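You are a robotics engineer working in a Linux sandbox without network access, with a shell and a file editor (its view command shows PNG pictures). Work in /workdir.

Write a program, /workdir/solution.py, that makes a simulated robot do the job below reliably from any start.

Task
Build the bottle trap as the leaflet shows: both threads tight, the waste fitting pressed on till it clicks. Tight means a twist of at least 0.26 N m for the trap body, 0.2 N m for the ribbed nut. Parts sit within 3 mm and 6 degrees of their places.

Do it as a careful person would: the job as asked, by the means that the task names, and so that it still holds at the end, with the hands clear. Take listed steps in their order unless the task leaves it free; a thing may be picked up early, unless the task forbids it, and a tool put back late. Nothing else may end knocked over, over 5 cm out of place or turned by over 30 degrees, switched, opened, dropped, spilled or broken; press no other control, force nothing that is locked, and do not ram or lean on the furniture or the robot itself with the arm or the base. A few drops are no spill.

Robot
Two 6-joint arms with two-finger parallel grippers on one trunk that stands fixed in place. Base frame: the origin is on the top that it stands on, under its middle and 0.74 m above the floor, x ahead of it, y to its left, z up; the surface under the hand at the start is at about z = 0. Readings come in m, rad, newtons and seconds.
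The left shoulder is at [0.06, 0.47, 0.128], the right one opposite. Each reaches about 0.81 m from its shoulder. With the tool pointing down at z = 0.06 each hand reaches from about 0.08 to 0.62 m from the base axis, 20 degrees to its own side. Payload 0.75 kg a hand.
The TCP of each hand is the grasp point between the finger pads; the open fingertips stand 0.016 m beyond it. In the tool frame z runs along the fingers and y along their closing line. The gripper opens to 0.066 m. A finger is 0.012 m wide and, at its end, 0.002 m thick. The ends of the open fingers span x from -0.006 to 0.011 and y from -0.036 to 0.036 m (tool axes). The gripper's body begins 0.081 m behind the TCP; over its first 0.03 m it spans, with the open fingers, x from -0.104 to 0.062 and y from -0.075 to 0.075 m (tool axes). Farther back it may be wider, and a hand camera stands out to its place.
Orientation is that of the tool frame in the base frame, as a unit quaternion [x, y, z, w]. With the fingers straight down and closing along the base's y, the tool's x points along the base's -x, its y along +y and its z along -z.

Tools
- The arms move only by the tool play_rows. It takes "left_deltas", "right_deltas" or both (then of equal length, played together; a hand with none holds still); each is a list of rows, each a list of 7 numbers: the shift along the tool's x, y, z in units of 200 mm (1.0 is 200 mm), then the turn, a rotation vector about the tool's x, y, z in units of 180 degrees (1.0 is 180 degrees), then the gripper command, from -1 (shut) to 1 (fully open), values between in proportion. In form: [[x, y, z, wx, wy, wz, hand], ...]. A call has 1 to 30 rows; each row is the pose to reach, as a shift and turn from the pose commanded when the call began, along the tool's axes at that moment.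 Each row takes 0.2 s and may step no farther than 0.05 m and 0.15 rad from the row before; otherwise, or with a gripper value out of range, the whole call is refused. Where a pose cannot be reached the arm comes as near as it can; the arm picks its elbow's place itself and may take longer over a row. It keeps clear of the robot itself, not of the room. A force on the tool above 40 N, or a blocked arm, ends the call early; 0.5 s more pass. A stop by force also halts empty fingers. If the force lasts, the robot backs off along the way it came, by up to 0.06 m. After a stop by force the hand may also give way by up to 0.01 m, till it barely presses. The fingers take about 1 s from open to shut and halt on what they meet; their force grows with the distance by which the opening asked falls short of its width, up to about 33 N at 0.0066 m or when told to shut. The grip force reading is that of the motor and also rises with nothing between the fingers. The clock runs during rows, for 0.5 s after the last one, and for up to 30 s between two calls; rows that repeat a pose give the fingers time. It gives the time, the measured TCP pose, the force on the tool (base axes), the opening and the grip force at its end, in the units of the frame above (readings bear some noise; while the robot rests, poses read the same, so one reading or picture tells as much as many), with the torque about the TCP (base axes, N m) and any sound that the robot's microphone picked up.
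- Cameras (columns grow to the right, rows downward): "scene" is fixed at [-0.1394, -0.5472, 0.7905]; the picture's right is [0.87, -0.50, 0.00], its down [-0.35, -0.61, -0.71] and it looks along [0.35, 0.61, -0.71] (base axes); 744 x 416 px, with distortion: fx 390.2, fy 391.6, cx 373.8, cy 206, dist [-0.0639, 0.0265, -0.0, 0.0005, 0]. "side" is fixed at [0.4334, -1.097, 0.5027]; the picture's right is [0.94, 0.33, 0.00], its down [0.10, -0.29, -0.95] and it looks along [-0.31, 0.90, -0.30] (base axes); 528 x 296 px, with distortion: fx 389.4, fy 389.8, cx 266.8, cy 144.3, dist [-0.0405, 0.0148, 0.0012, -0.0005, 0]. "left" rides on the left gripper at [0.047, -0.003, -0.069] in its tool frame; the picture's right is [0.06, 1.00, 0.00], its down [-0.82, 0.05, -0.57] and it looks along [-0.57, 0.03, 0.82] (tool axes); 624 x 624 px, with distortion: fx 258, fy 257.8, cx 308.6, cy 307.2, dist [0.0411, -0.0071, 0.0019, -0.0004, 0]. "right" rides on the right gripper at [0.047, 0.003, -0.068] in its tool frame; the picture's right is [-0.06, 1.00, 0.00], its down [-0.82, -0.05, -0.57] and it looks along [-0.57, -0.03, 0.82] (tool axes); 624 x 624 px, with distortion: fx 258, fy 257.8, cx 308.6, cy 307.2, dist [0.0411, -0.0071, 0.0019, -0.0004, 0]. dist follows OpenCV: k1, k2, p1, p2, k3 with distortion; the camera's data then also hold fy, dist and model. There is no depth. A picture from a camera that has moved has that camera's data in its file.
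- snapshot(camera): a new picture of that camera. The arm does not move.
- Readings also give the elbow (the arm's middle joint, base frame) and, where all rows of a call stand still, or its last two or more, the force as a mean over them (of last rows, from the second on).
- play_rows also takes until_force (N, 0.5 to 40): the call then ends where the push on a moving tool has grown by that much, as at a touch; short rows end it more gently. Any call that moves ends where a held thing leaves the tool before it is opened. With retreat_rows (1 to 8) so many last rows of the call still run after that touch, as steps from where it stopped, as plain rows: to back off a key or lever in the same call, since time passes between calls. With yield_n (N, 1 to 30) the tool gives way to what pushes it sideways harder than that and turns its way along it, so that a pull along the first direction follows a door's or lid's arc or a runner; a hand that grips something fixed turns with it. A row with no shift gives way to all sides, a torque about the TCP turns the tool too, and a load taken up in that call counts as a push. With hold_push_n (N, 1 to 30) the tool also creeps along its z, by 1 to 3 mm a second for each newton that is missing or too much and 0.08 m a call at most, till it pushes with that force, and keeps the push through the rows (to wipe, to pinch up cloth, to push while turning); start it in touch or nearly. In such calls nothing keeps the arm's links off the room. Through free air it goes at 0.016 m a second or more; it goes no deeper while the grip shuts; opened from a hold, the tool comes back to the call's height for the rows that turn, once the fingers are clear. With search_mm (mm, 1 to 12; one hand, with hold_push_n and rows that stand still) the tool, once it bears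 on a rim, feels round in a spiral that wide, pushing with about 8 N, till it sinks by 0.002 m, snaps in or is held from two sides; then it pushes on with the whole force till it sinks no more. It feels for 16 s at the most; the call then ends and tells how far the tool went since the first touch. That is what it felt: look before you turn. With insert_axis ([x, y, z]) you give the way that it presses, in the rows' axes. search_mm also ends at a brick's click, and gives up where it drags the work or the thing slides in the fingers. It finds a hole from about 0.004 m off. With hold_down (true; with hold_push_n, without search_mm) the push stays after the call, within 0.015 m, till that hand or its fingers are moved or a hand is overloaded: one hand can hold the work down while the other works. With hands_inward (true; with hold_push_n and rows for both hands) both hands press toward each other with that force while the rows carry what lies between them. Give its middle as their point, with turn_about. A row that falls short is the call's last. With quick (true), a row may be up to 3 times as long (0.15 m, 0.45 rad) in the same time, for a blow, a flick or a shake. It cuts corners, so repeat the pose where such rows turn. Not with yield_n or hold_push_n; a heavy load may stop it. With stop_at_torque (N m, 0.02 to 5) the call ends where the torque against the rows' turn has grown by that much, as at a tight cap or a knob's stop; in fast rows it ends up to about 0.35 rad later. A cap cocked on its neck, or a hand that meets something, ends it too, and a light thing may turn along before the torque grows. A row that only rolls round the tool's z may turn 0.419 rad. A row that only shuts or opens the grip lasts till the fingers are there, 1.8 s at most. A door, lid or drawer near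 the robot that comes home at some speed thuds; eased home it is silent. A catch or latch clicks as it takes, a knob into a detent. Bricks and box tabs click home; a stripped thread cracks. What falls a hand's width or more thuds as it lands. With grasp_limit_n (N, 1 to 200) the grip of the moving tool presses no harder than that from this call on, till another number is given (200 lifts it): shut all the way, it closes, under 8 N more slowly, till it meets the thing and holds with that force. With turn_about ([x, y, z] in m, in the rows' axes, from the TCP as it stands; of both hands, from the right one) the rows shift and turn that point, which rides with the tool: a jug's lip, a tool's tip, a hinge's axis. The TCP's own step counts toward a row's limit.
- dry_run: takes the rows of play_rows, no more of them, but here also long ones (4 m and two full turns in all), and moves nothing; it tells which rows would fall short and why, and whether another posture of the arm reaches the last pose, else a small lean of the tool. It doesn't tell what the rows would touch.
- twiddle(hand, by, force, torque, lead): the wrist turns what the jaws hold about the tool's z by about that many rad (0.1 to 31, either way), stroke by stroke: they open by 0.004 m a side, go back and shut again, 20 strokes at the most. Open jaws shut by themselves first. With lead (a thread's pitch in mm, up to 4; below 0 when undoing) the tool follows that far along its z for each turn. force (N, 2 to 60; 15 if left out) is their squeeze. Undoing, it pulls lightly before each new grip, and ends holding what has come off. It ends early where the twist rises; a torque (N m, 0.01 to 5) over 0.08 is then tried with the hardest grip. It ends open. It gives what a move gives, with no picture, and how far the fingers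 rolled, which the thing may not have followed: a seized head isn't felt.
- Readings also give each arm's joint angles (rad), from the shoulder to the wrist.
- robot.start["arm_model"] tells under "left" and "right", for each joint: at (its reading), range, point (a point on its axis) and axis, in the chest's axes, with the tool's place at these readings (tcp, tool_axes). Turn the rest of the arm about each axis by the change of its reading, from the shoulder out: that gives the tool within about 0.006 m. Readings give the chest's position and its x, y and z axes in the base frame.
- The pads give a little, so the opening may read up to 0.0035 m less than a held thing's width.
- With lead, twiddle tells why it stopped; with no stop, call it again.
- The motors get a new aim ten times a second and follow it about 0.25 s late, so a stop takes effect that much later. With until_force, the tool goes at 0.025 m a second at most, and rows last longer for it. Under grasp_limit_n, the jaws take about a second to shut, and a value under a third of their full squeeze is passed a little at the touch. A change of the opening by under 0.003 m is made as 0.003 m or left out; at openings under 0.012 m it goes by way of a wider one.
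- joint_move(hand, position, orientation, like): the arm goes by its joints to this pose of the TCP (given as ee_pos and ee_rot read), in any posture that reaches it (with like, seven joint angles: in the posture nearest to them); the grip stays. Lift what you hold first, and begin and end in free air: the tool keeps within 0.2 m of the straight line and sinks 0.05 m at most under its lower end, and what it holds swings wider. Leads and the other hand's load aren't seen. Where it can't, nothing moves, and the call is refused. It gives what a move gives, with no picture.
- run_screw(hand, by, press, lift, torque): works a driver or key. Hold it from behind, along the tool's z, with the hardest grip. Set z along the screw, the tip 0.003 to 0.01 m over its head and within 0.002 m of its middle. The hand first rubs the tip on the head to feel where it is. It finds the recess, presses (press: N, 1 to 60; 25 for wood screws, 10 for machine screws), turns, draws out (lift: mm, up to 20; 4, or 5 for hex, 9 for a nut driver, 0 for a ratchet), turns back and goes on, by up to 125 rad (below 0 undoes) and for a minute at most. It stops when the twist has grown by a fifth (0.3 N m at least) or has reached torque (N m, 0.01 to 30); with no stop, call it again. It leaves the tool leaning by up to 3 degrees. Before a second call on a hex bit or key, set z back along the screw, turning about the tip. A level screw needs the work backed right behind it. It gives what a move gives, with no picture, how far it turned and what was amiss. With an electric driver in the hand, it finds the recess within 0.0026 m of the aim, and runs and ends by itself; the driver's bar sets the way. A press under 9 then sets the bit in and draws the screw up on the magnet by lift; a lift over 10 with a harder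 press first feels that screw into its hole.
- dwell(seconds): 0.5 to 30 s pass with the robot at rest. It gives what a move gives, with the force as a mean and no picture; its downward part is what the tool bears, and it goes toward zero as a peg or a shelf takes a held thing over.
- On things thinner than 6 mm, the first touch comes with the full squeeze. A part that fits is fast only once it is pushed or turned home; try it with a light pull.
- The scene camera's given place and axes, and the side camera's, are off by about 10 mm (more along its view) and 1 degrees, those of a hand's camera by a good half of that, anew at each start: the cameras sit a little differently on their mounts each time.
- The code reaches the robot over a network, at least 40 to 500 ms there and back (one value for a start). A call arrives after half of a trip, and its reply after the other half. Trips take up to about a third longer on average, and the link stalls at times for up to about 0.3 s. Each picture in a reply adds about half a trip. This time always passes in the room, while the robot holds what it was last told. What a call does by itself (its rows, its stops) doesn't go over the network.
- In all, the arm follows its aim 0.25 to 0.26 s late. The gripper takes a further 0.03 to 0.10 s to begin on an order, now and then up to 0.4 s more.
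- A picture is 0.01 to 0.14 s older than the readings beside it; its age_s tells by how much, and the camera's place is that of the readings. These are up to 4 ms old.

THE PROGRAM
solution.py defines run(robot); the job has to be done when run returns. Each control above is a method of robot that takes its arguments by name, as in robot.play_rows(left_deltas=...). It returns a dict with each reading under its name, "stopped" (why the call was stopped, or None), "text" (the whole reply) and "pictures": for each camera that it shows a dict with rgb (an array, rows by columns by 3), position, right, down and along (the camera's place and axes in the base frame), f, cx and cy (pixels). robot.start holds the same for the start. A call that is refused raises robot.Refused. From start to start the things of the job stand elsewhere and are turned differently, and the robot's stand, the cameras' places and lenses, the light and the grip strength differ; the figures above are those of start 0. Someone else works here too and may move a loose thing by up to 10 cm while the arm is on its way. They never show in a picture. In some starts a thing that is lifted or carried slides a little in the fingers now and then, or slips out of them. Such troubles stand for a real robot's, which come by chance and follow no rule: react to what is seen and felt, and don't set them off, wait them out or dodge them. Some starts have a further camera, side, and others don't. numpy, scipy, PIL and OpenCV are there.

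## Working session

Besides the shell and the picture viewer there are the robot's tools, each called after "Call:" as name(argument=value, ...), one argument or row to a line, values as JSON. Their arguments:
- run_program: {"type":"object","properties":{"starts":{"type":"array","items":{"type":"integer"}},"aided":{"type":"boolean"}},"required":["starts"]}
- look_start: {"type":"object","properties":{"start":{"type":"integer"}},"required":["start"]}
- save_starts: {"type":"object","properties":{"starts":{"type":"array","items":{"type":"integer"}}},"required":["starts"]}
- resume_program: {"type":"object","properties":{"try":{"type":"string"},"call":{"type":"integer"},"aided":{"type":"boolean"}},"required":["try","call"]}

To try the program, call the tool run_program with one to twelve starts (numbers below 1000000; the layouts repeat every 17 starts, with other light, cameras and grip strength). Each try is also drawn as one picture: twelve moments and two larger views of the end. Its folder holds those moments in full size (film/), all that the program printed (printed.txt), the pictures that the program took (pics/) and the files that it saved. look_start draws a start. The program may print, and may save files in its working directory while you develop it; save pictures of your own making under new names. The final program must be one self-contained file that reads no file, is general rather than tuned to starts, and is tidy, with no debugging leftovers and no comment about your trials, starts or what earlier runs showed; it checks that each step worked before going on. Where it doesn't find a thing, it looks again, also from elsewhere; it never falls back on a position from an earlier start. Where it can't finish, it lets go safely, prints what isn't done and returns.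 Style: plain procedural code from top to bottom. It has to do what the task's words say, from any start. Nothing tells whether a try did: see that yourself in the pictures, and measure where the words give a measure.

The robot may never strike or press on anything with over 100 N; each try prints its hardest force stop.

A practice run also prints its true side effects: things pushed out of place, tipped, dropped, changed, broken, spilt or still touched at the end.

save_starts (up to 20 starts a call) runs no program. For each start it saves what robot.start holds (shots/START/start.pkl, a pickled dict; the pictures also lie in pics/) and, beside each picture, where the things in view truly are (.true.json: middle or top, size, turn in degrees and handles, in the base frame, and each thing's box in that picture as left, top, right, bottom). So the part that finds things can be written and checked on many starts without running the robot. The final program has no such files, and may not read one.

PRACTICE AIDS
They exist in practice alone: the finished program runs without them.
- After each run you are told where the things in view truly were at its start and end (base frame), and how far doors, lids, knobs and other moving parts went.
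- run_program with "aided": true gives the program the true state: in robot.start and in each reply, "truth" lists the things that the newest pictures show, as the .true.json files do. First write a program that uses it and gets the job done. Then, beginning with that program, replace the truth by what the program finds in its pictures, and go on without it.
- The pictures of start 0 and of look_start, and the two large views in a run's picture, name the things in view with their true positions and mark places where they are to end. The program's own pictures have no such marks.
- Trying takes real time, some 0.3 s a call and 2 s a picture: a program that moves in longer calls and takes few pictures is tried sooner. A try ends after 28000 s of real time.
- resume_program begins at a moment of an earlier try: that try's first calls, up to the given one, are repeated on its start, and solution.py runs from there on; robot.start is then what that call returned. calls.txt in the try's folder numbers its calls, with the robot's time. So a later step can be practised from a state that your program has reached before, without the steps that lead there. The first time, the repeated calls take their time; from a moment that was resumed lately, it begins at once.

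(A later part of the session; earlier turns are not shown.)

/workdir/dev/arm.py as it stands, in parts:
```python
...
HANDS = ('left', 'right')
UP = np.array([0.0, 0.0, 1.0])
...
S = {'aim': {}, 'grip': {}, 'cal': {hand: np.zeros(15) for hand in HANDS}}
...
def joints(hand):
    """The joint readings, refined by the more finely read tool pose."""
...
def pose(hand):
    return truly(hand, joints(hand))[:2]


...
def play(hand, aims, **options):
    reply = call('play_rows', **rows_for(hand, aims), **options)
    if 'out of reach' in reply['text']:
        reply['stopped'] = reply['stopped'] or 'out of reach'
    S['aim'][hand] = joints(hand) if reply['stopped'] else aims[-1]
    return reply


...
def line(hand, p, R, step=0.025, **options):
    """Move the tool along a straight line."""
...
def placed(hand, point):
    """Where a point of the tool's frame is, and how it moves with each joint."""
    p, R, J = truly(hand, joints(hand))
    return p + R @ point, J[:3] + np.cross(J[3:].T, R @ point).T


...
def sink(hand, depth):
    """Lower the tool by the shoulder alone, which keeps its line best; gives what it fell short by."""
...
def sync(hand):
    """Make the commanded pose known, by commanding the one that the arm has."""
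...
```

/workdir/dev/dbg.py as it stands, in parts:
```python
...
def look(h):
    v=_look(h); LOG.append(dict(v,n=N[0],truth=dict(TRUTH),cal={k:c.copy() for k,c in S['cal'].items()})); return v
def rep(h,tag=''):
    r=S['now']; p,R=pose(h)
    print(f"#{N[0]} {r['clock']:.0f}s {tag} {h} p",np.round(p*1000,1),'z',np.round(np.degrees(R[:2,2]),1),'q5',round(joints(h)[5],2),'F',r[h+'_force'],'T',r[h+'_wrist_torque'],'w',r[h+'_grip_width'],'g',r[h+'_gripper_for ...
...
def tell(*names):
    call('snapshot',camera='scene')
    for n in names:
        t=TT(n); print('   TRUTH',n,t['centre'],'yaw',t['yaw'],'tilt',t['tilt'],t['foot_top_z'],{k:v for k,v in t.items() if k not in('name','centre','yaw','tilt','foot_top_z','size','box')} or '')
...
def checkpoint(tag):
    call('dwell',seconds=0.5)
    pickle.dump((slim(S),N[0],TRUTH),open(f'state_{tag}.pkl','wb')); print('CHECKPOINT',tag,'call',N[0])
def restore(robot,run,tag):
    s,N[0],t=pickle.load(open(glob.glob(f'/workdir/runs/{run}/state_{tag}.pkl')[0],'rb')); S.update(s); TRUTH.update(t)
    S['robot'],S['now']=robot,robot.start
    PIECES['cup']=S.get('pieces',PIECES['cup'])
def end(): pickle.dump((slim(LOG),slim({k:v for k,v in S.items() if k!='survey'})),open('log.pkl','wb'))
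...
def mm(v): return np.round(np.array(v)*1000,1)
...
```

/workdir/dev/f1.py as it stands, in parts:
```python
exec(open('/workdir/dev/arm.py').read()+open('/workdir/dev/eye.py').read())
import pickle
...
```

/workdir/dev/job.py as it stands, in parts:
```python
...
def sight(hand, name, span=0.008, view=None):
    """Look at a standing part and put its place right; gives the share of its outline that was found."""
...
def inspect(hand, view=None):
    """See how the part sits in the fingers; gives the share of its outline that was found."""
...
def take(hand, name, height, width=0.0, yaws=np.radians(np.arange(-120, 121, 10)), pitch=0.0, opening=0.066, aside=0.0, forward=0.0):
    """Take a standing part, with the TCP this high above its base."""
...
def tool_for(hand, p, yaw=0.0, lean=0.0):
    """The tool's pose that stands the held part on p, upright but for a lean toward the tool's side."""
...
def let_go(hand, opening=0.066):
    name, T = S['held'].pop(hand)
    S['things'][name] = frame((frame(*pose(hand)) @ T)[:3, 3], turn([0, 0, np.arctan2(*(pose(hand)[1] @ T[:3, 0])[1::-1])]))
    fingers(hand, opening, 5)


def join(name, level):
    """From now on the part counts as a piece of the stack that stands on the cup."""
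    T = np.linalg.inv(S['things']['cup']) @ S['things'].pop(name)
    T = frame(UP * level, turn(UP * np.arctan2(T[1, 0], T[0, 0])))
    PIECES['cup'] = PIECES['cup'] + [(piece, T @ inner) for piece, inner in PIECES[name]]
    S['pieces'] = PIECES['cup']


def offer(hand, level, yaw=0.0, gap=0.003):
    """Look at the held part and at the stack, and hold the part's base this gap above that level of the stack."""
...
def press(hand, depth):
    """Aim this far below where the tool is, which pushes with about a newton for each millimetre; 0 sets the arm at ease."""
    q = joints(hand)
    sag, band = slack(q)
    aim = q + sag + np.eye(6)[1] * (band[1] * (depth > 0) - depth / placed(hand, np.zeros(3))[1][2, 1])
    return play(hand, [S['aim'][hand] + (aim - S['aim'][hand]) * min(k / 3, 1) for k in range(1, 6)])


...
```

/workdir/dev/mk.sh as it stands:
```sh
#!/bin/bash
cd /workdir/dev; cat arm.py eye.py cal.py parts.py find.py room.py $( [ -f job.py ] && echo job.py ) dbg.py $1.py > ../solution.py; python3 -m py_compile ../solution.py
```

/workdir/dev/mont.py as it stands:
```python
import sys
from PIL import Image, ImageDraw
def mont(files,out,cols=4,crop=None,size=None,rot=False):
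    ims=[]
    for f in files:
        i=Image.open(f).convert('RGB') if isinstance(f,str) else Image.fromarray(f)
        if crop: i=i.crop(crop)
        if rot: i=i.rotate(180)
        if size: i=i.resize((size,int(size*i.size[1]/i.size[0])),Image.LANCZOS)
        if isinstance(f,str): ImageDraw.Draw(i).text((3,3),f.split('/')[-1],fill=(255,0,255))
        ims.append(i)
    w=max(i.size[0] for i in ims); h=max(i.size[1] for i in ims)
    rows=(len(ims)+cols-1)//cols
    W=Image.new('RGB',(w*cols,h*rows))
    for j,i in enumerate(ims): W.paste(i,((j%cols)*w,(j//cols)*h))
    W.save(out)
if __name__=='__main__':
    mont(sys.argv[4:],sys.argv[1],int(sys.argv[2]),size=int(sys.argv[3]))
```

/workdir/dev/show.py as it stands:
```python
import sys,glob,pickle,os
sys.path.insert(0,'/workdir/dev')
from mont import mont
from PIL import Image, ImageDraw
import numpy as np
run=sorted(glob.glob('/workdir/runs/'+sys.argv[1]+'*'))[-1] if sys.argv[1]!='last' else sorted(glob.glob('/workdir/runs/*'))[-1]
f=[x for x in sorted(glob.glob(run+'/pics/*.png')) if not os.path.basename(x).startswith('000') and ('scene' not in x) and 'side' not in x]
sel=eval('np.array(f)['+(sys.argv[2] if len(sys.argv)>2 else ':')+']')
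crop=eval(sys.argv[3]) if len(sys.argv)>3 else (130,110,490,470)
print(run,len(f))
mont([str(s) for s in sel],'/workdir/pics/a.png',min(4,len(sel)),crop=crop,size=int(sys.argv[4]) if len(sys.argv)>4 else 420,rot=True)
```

View /workdir/pics/a.png

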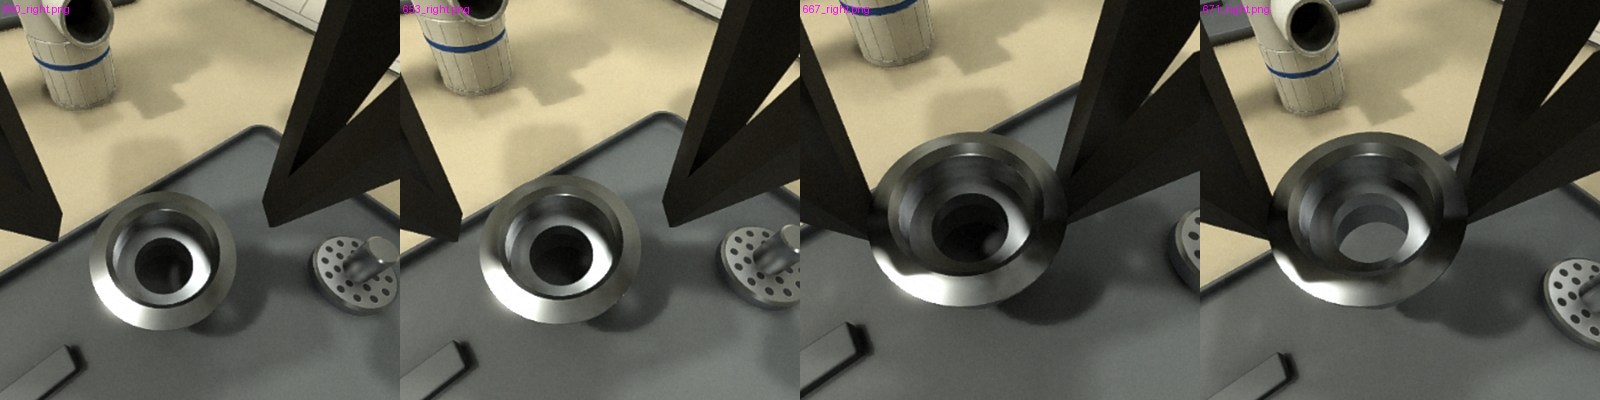

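```bash
cd /workdir; python3 - <<'EOF'
s=open('dev/arm.py').read()
s=s.replace('''    S['aim'][hand] = joints(hand) if reply['stopped'] else aims[-1]
    return reply
''','''    S['aim'][hand] = aims[-1]
    if reply['stopped']:
        for each in HANDS:
            sync(each)
    return reply
''')
open('dev/arm.py','w').write(s)
EOF
cat > dev/e7.py <<'EOF'
def rise(h,d):
    p,R=pose(h); return line(h,p+UP*d,R,0.01)
def run(robot):
  try:
    restore(robot,'038_start5','nut')
    h='right'; o='left'; sync(h); sync(o)
    p,R=take(h,'fitting',0.044); rise(h,0.03); tell('fitting')
    if inspect(h)<0.45: return
    point,top=offer(h,0.1732); tell('fitting','tube'); look(h)
    checkpoint('fit_over')
    print(sink(h,0.012)); print(mm(placed(h,point)[0]-top)); rep(h); tell('fitting','tube')
    line(h,*tool_for(h,top-UP*0.02),0.003); print(mm(placed(h,point)[0]-top)); rep(h); tell('fitting','tube'); look(h)
    for d in (0.005,0.01,0.015,0.02,0.025):
        press(h,d); print(d,mm(placed(h,point)[0]-top)); rep(h); tell('fitting','tube')
    press(h,0); let_go(h); rise(h,0.04); join('fitting',0.151); sight(h,'cup'); tell('fitting','tube')
    checkpoint('fitting')
  finally: end()
EOF
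dev/mk.sh e7
```

```text
(no output)
```

Call:
resume_program(
  try="038_start5",
  call=567,
  aided=true,
)

```text
start 5: the program ran to its end; ended at 1178 s after 51 calls; force stops 0; side effects: none; picture: runs/040_start5/film.png
truly, at the start (base frame, m): sediment cup middle [0.101, 0.011, 0.024], turned -77.0 degrees; sealing ring middle [0.04, 0.226, 0.014], turned -84.0 degrees; dip tube middle [0.213, 0.241, 0.067], turned -133.0 degrees; rubber washer middle [0.084, -0.204, 0.015], turned -75.0 degrees; waste strainer middle [0.248, -0.213, 0.021], turned -100.0 degrees; trap body middle [0.132, 0.262, 0.043], turned -84.0 degrees; ribbed nut middle [0.123, -0.297, 0.017], turned -86.0 degrees; waste fitting middle [0.158, -0.183, 0.027], turned 138.0 degrees; trap leaflet middle [0.482, 0.052, 0.133], turned -77.0 degrees; trap parts tray middle [0.11, 0.233, 0.009], turned -84.0 degrees; waste parts tray middle [0.163, -0.229, 0.007], turned -75.0 degrees
truly, at the end (base frame, m): sediment cup middle [0.155, 0.005, 0.024], turned -76.0 degrees; sealing ring middle [0.154, 0.005, 0.038], turned 154.0 degrees; dip tube middle [0.155, 0.005, 0.111], turned -154.0 degrees; waste strainer middle [0.248, -0.213, 0.021], turned -100.0 degrees; trap body middle [0.157, -0.008, 0.079], turned -80.0 degrees; ribbed nut middle [0.155, 0.005, 0.119], turned -80.0 degrees; waste fitting middle [0.155, 0.005, 0.174], turned 153.0 degrees; trap parts tray middle [0.11, 0.233, 0.009], turned -84.0 degrees; waste parts tray middle [0.163, -0.229, 0.007], turned -75.0 degrees; trap leaflet middle [0.482, 0.052, 0.133], turned -77.0 degrees
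0.5 -0. ] 0.66
   offered True [ 0.1 -0.2  3.7]
   TRUTH fitting [0.154, 0.005, 0.199] yaw 149.0 tilt 2 [0.174, 0.223] 
   TRUTH tube [0.155, 0.005, 0.111] yaw -155.0 tilt 0 [0.048, 0.173] 
CHECKPOINT fit_over call 595
-0.0010649597281778278
[ 0.1  1.1 -8.9]
#596 1149s  right p [153.6   6.9 205.5] z [ 0.2 -0.9] q5 0.01 F [-1.7, -0.8, -2.9] T [0.32, -0.15, -0.02] w 0.0528 g 30.2
   TRUTH fitting [0.155, 0.006, 0.186] yaw 150.0 tilt 1 [0.163, 0.21] 
   TRUTH tube [0.155, 0.005, 0.111] yaw -155.0 tilt 1 [0.048, 0.174] 
[  0.1   0.4 -19.2]
#598 1152s  right p [153.5   5.3 195.3] z [0.5 0.3] q5 0.02 F [4.7, 25.8, 7.2] T [-0.4, 0.06, 0.04] w 0.0528 g 30.5
   TRUTH fitting [0.154, 0.005, 0.176] yaw 149.0 tilt 0 [0.153, 0.199] 
   TRUTH tube [0.155, 0.005, 0.111] yaw -155.0 tilt 0 [0.048, 0.173] 
0.005 [ -0.2   0.4 -20. ]
#602 1156s  right p [153.2   5.3 194.4] z [0.5 0.3] q5 0.02 F [-1.0, -3.5, 5.7] T [0.03, 0.06, 0.03] w 0.0528 g 30.3
   TRUTH fitting [0.154, 0.005, 0.175] yaw 149.0 tilt 0 [0.152, 0.198] 
   TRUTH tube [0.155, 0.005, 0.111] yaw -155.0 tilt 0 [0.048, 0.173] 
   ! 604 play_rows heard: snap
0.01 [  0.3   0.6 -22.4]
#604 1159s  right p [153.7   5.8 192. ] z [ 0.4 -0.1] q5 0.02 F [-2.5, -11.4, 4.6] T [-0.13, -0.07, 0.02] w 0.0519 g 27.5
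   TRUTH fitting [0.155, 0.005, 0.174] yaw 152.0 tilt 0 [0.151, 0.197] 
   TRUTH tube [0.155, 0.005, 0.111] yaw -154.0 tilt 0 [0.048, 0.173] 
0.015 [  0.4   0.9 -22.4]
#606 1161s  right p [153.8   6.  192.1] z [ 0.4 -0. ] q5 0.02 F [-2.5, -11.9, 12.0] T [-0.28, -0.06, -0.02] w 0.0519 g 27.2
   TRUTH fitting [0.155, 0.006, 0.174] yaw 152.0 tilt 0 [0.151, 0.197] 
   TRUTH tube [0.155, 0.005, 0.111] yaw -154.0 tilt 0 [0.048, 0.173] 
0.02 [  0.8   2.3 -22.5]
#608 1164s  right p [154.2   7.5 191.9] z [ 0.4 -0.2] q5 0.02 F [-4.4, -20.6, 10.3] T [0.39, 0.05, 0.0] w 0.0519 g 27.0
   TRUTH fitting [0.155, 0.007, 0.174] yaw 152.0 tilt 1 [0.151, 0.198] 
   TRUTH tube [0.155, 0.006, 0.111] yaw -154.0 tilt 1 [0.048, 0.174] 
0.025 [  0.7   2.9 -22.4]
#610 1166s  right p [154.1   8.2 192. ] z [ 0.4 -0.2] q5 0.02 F [-4.1, -20.4, 14.9] T [0.13, 0.07, 0.02] w 0.0519 g 27.0
   TRUTH fitting [0.155, 0.008, 0.174] yaw 152.0 tilt 1 [0.151, 0.198] 
   TRUTH tube [0.155, 0.007, 0.111] yaw -154.0 tilt 1 [0.048, 0.174] 
   sight cup [154.    5.3  -0.2] moved [0.8 0.8 0.5] 0.6
   TRUTH fitting [0.155, 0.005, 0.174] yaw 153.0 tilt 0 [0.151, 0.197] 
   TRUTH tube [0.155, 0.005, 0.111] yaw -154.0 tilt 0 [0.048, 0.173] 
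CHECKPOINT fitting call 618
```

```bash
cd /workdir; cat runs/040_start5/printed.txt | cut -c1-150 | head -22; python3 dev/show.py last "-4:" "(110,120,460,470)" 400
```

```text
   yaw 0 merit 0.02
   sight fitting [ 155.9 -182.5    3.6] moved [0.3 0.6 0.7] 0.71
   sight fitting [ 155.9 -182.6    4.2] moved [-0.  -0.1  0.6] 0.73
   miss [-0.2 -0.5 -0.5] True
#580 1122s shut right p [ 155.9 -182.5   47.9] z [-0.1 -0.1] q5 0.01 F [0.3, -4.4, 0.1] T [0.36, -0.11, 0.01] w 0.0537 g 32.9
   TRUTH fitting [0.158, -0.182, 0.057] yaw 139.0 tilt 0 [0.034, 0.08] 
   held fitting [-0.1  0.1 43.1] tilt [0.1 0. ] moved [ 0.7  0.1 -0.4] 0.74
   held fitting [ 0.8  0.4 41.9] tilt [-0.4 -0.3] moved [ 0.8  0.3 -1.2] 0.75
   sight cup [153.2   4.5  -0.7] moved [ 0.5  0.5 -0. ] 0.66
   offered True [ 0.1 -0.2  3.7]
   TRUTH fitting [0.154, 0.005, 0.199] yaw 149.0 tilt 2 [0.174, 0.223] 
   TRUTH tube [0.155, 0.005, 0.111] yaw -155.0 tilt 0 [0.048, 0.173] 
CHECKPOINT fit_over call 595
-0.0010649597281778278
[ 0.1  1.1 -8.9]
#596 1149s  right p [153.6   6.9 205.5] z [ 0.2 -0.9] q5 0.01 F [-1.7, -0.8, -2.9] T [0.32, -0.15, -0.02] w 0.0528 g 30.2
   TRUTH fitting [0.155, 0.006, 0.186] yaw 150.0 tilt 1 [0.163, 0.21] 
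   TRUTH tube [0.155, 0.005, 0.111] yaw -155.0 tilt 1 [0.048, 0.174] 
[  0.1   0.4 -19.2]
#598 1152s  right p [153.5   5.3 195.3] z [0.5 0.3] q5 0.02 F [4.7, 25.8, 7.2] T [-0.4, 0.06, 0.04] w 0.0528 g 30.5
   TRUTH fitting [0.154, 0.005, 0.176] yaw 149.0 tilt 0 [0.153, 0.199] 
   TRUTH tube [0.155, 0.005, 0.111] yaw -155.0 tilt 0 [0.048, 0.173] 
/workdir/runs/040_start5 7
```

View /workdir/pics/a.png

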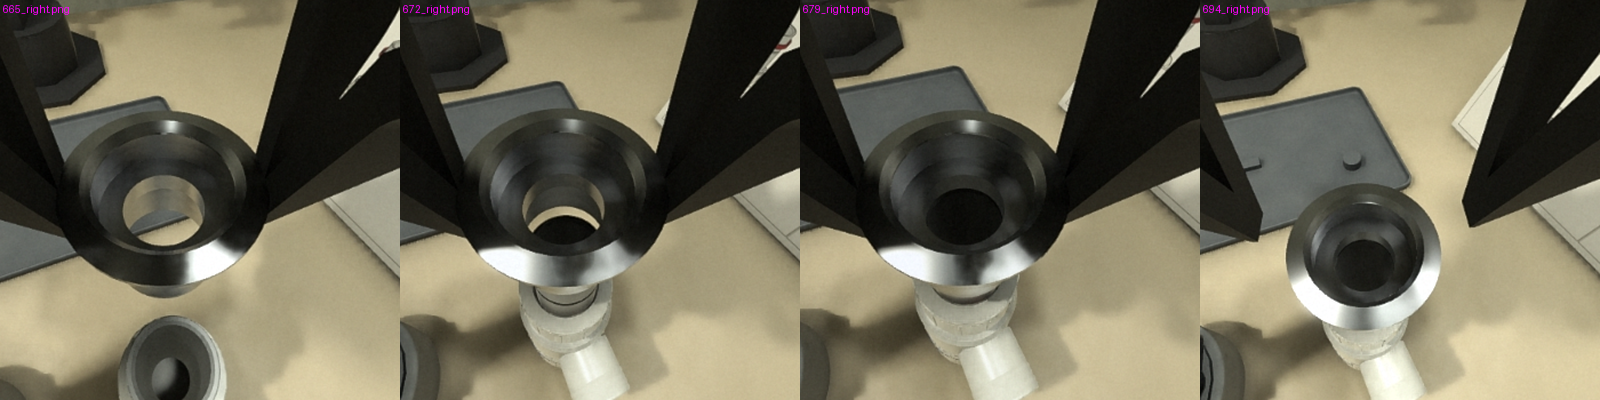

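```bash
cd /workdir; ls; ls dev; cat dev/mk.sh; wc -l dev/*.py; cat dev/arm.py
```

```text
__pycache__
dev
pics
runs
shots
solution.py
start0
arm.py
base.py
cal.py
cal1.py
cal_0.pkl
cal_12.pkl
cal_13.pkl
cal_19.pkl
cal_3.pkl
cal_5.pkl
cal_6.pkl
closeups.pkl
dbg.py
e1.py
e2.py
e3.py
e4.py
e5.py
e6.py
e7.py
eye.py
f1.py
f2.py
f3.py
f4.py
f5.py
f6.py
find.py
job.py
kin0.py
kin1.py
known_12.pkl
lib0.py
lib1.py
mean_12_left.npy
mean_12_right.npy
mean_1_left.npy
mean_1_right.npy
mk.sh
mont.py
off.py
p1.py
p2.py
parts.py
plot.py
r1.py
r2.py
r3.py
r4.py
r5.py
raw.pkl
room.py
sec.pkl
sfm.py
show.py
t1.py
t2.py
t3.py
t4.py
t5.py
t6.py
#!/bin/bash
cd /workdir/dev; cat arm.py eye.py cal.py parts.py find.py room.py $( [ -f job.py ] && echo job.py ) dbg.py $1.py > ../solution.py; python3 -m py_compile ../solution.py
   236 dev/arm.py
    18 dev/base.py
    84 dev/cal.py
    45 dev/cal1.py
    38 dev/dbg.py
    23 dev/e1.py
     7 dev/e2.py
    20 dev/e3.py
    11 dev/e4.py
    16 dev/e5.py
    23 dev/e6.py
    17 dev/e7.py
   136 dev/eye.py
    33 dev/f1.py
    27 dev/f2.py
    10 dev/f3.py
    55 dev/f4.py
    57 dev/f5.py
    28 dev/f6.py
   206 dev/find.py
   184 dev/job.py
    32 dev/kin0.py
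    48 dev/kin1.py
    21 dev/lib0.py
   112 dev/lib1.py
    18 dev/mont.py
    24 dev/off.py
    23 dev/p1.py
    13 dev/p2.py
    99 dev/parts.py
    12 dev/plot.py
    19 dev/r1.py
    37 dev/r2.py
    11 dev/r3.py
    14 dev/r4.py
    40 dev/r5.py
   102 dev/room.py
   101 dev/sfm.py
    11 dev/show.py
     8 dev/t1.py
    21 dev/t2.py
     6 dev/t3.py
    25 dev/t4.py
    14 dev/t5.py
    15 dev/t6.py
  2100 total
import numpy as np
import cv2
from scipy.spatial.transform import Rotation

HANDS = ('left', 'right')
UP = np.array([0.0, 0.0, 1.0])

# ---------------------------------------------------------------- the arms

SHOULDER = {'left': np.array([0.06, 0.47, 0.128]), 'right': np.array([0.06, -0.47, 0.128])}
AXES = np.array([[0, 0, 1], [0, 1, 0], [0, 1, 0], [0, 0, 1], [0, 1, 0], [0, 0, 1.0]])
LINKS = np.array([[0, 0, 0], [0.05955, 0, 0.3], [0, 0, 0.3], [0, 0, 0], [0, 0, 0], [0, 0, 0.1998]])
SIGNS = {'left': np.array([-1, 1, 1, -1, 1, -1]), 'right': np.ones(6)}
LIMITS = np.array([[-3.0, -1.78, 0.06, -3.0, -1.8, -3.0], [3.0, 1.2, 3.05, 3.0, 2.17, 3.0]])

S = {'aim': {}, 'grip': {}, 'cal': {hand: np.zeros(15) for hand in HANDS}}


def turn(vector):
    return cv2.Rodrigues(np.asarray(vector, float))[0]


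def turn_of(matrix):
    return Rotation.from_matrix(matrix).as_rotvec()


def other(hand):
    return HANDS[hand == 'left']


def chain(hand, q):
    """Place, axes and Jacobian of the tool at these joint angles."""
    p, R, points, axes = SHOULDER[hand], np.eye(3), [], []
    for axis, link, angle in zip(AXES, LINKS, q):
        points.append(p)
        axes.append(R @ axis)
        R = R @ turn(axis * angle)
        p = p + R @ link
    axes = np.array(axes)
    return p, R, np.vstack([np.cross(axes, p - np.array(points)).T, axes.T])


def truly(hand, q):
    """The same for joint readings, put right by the calibration."""
    p, R, J = chain(hand, q + S['cal'][hand][:6])
    return p + S['cal'][hand][12:], R, J


def solve(hand, p, R, q):
    """Joint readings, near q, at which the tool truly has this pose."""
    for _ in range(60):
        c, Rc, J = truly(hand, q)
        miss = np.r_[p - c, turn_of(R @ Rc.T)]
        if np.abs(miss).max() < 1e-6:
            break
        step = np.linalg.solve(J.T @ J + 1e-6 * np.eye(6), J.T @ miss)
        q = q + step / max(1, np.abs(step).max() / 0.3)
    return q


def joints(hand):
    """The joint readings, refined by the more finely read tool pose."""
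    now = S['now']
    q = np.array(now[hand + '_joint angles'])[[0, 1, 3, 4, 5, 6]] * SIGNS[hand]
    p, R, J = chain(hand, q)
    miss = np.r_[now[hand + '_ee_pos'] - p, turn_of(Rotation.from_quat(now[hand + '_ee_rot']).as_matrix() @ R.T)]
    weight = np.repeat([1e4, 1e3], 3)
    rows = np.vstack([J * weight[:, None], 2e3 * np.eye(6)])
    return q + np.linalg.lstsq(rows, np.r_[miss * weight, np.zeros(6)], rcond=None)[0]


def pose(hand):
    return truly(hand, joints(hand))[:2]


def bearing(hand, p):
    return np.arctan2(p[1] - SHOULDER[hand][1], p[0] - SHOULDER[hand][0])


def down(yaw, pitch=0.0, lean=0.0):
    """Fingers down, the camera looking toward yaw; pitch swings the fingers that way, lean to its left."""
    return turn([0, 0, yaw]) @ turn([lean, 0, 0]) @ turn([0, -pitch, 0]) @ np.diag([-1.0, 1.0, -1.0])


def wrap(angle, period=2 * np.pi):
    return (angle + period / 2) % period - period / 2


def posture(hand, p, R):
    """Joint readings for a pose, with the elbow up and the forearm unrolled."""
    wrist = p - LINKS[5, 2] * R[:, 2]
    toward = bearing(hand, wrist)
    out, high = np.linalg.norm((wrist - SHOULDER[hand])[:2]), wrist[2] - SHOULDER[hand][2]
    bend, crank = 2 * np.arccos(min(np.hypot(out, high) / 0.606, 0.999)), np.arctan2(LINKS[1, 0], LINKS[1, 2])
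    rise = np.arctan2(out, high) - bend / 2
    pitch = np.pi - np.arctan2(R[:2, 2] @ [np.cos(toward), np.sin(toward)], -R[2, 2])
    roll = wrap(toward + np.pi / 2 - np.arctan2(R[1, 1], R[0, 1]))
    return solve(hand, p, R, np.array([toward, rise - crank, bend + crank, 0.0, pitch - rise - bend, roll]))


def call(name, **arguments):
    reply = getattr(S['robot'], name)(**arguments)
    if 'clock' in reply:
        S['now'] = reply
    return reply


def slack(q):
    """By how much each joint trails its aim: the sag under its load, and the play that friction leaves."""
    elbow = 0.05955 * np.cos(q[1]) + 0.3 * np.sin(q[1])
    load = 7.4 * elbow + 11.3 * (elbow + 0.3 * np.sin(q[1] + q[2])) + 0.7 * np.sin(q[1] + q[2] + q[4])
    return 1e-3 * np.array([0, -3.3 - 3.1 * load, -6.5, 0, 0, 0]), 1e-3 * np.array([2.7, 7 + 2 * abs(load), 7.8, 2.6, 3.5, 3.5])


def rows_for(hand, aims):
    p0, R0, _ = chain(hand, S['aim'][hand])
    poses = [chain(hand, aim) for aim in aims]
    return {hand + '_deltas': [[*(R0.T @ (p - p0) / 0.2), *(turn_of(R0.T @ R) / np.pi), S['grip'][hand]] for p, R, _ in poses]}


def play(hand, aims, **options):
    reply = call('play_rows', **rows_for(hand, aims), **options)
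    if 'out of reach' in reply['text']:
        reply['stopped'] = reply['stopped'] or 'out of reach'
    S['aim'][hand] = aims[-1]
    if reply['stopped']:
        for each in HANDS:
            sync(each)
    return reply


def follow(hand, path, still=2, **options):
    """Play a path of joint angles, each aim set ahead by the joint's sag and friction."""
    for first in range(0, len(path), 30 - still):
        part = path[first:first + 30 - still]
        start = q = joints(hand)
        sag, band = slack(q)
        lead = np.clip((S['aim'][hand] - q - sag) / band, -2.0, 2.0)
        way = np.abs(part[-1] - q)
        edge = np.clip(0.75 + way / 0.04, 0, 1)
        aims = []
        for goal in part:
            sense = np.sign(goal - q)
            moving = (np.abs(goal - q) > 0.3e-3) & (way > 0.8e-3)
            lead = np.where(moving & (lead * sense < edge), sense * edge, lead)
            lead = np.where(way > 0.02, np.clip(lead, -1, 1), lead)
            sag, band = slack(goal)
            aims.append(goal + sag + lead * band)
            q = goal
        reply = play(hand, aims + aims[-1:] * still, **options)
        if reply['stopped']:
            break
    return reply


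def line(hand, p, R, step=0.025, **options):
    """Move the tool along a straight line."""
    p0, R0 = pose(hand)
    spin = turn_of(R0.T @ R)
    count = int(max(np.linalg.norm(p - p0) / step, np.linalg.norm(spin) / 0.11)) + 1
    path = [joints(hand)]
    for share in np.arange(1, count + 1) / count:
        path.append(solve(hand, p0 + (p - p0) * share, R0 @ turn(spin * share), path[-1]))
    return follow(hand, path[1:], **options)


def swing(hand, goal, **options):
    """Move by the joints to these joint readings."""
    q = joints(hand)
    poses = [chain(hand, q + (goal - q) * share) for share in np.linspace(0, 1, 21)]
    pace = max(max(np.linalg.norm(b[0] - a[0]) / 0.03, np.linalg.norm(turn_of(a[1].T @ b[1])) / 0.115)
               for a, b in zip(poses, poses[1:]))
    count = int(20 * pace) + 1
    return follow(hand, [q + (goal - q) * k / count for k in range(1, count + 1)], **options)


def nudge(hand, step):
    """Move only the joints that step names, and leave all of them at ease."""
    q = joints(hand)
    sag, band = slack(q)
    rows = int(abs(step[1]) / 0.006) + 1
    push = [q + step * k / rows + sag + np.sign(step) * band for k in range(1, rows + 1)]
    return play(hand, push + push[-1:] * 2 + [q + step + sag] * 2)


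def placed(hand, point):
    """Where a point of the tool's frame is, and how it moves with each joint."""
    p, R, J = truly(hand, joints(hand))
    return p + R @ point, J[:3] + np.cross(J[3:].T, R @ point).T


def settle(hand, point, goal, gap=0.0, within=0.0005, tries=10):
    """Work a point of the tool's frame to where the shoulder alone would lower it by gap onto the goal.

    The wrist does the fine work, since the other joints stick.
    """
    for _ in range(tries):
        p, J = placed(hand, point)
        drop, *wrist = np.linalg.solve(J[:, [1, 3, 4]], goal - p)
        aside, high = np.linalg.norm(J[:2, 3:5] @ wrist), -J[2, 1] * drop - gap
        if aside < within and abs(high) < max(0.0008, gap / 3):
            return True
        if aside > 0.004:
            reply = line(hand, pose(hand)[0] + goal - p + J[:, 1] * gap / J[2, 1], pose(hand)[1])
        else:
            step = np.array([0, -high / J[2, 1] * (abs(high) >= max(0.0008, gap / 3)), 0, *wrist, 0])
            step[3:5] *= np.abs(step[3:5]) * 0.2 > within / 2
            reply = nudge(hand, step)
        if reply['stopped']:
            break
    return False


def sink(hand, depth):
    """Lower the tool by the shoulder alone, which keeps its line best; gives what it fell short by."""
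    goal = pose(hand)[0][2] - depth
    for extra in (0, 0.001, 0.002, 0.004):
        p, J = placed(hand, np.zeros(3))
        if p[2] - goal < 0.001 or nudge(hand, np.eye(6)[1] * (goal - extra - p[2]) / J[2, 1])['stopped']:
            break
    return pose(hand)[0][2] - goal


def fingers(hand, width, rows=3, **options):
    S['grip'][hand] = float(np.clip(width / 0.033 - 1, -1, 1))
    return play(hand, [S['aim'][hand]] * rows, **options)


def sync(hand):
    """Make the commanded pose known, by commanding the one that the arm has."""
    q = joints(hand)
    aim = q + slack(q)[0]
    p, R, _ = chain(hand, aim)
    call('joint_move', hand=hand, position=list(p), orientation=list(Rotation.from_matrix(R).as_quat()),
         like=list(S['now'][hand + '_joint angles']))
    S['aim'][hand] = aim
```

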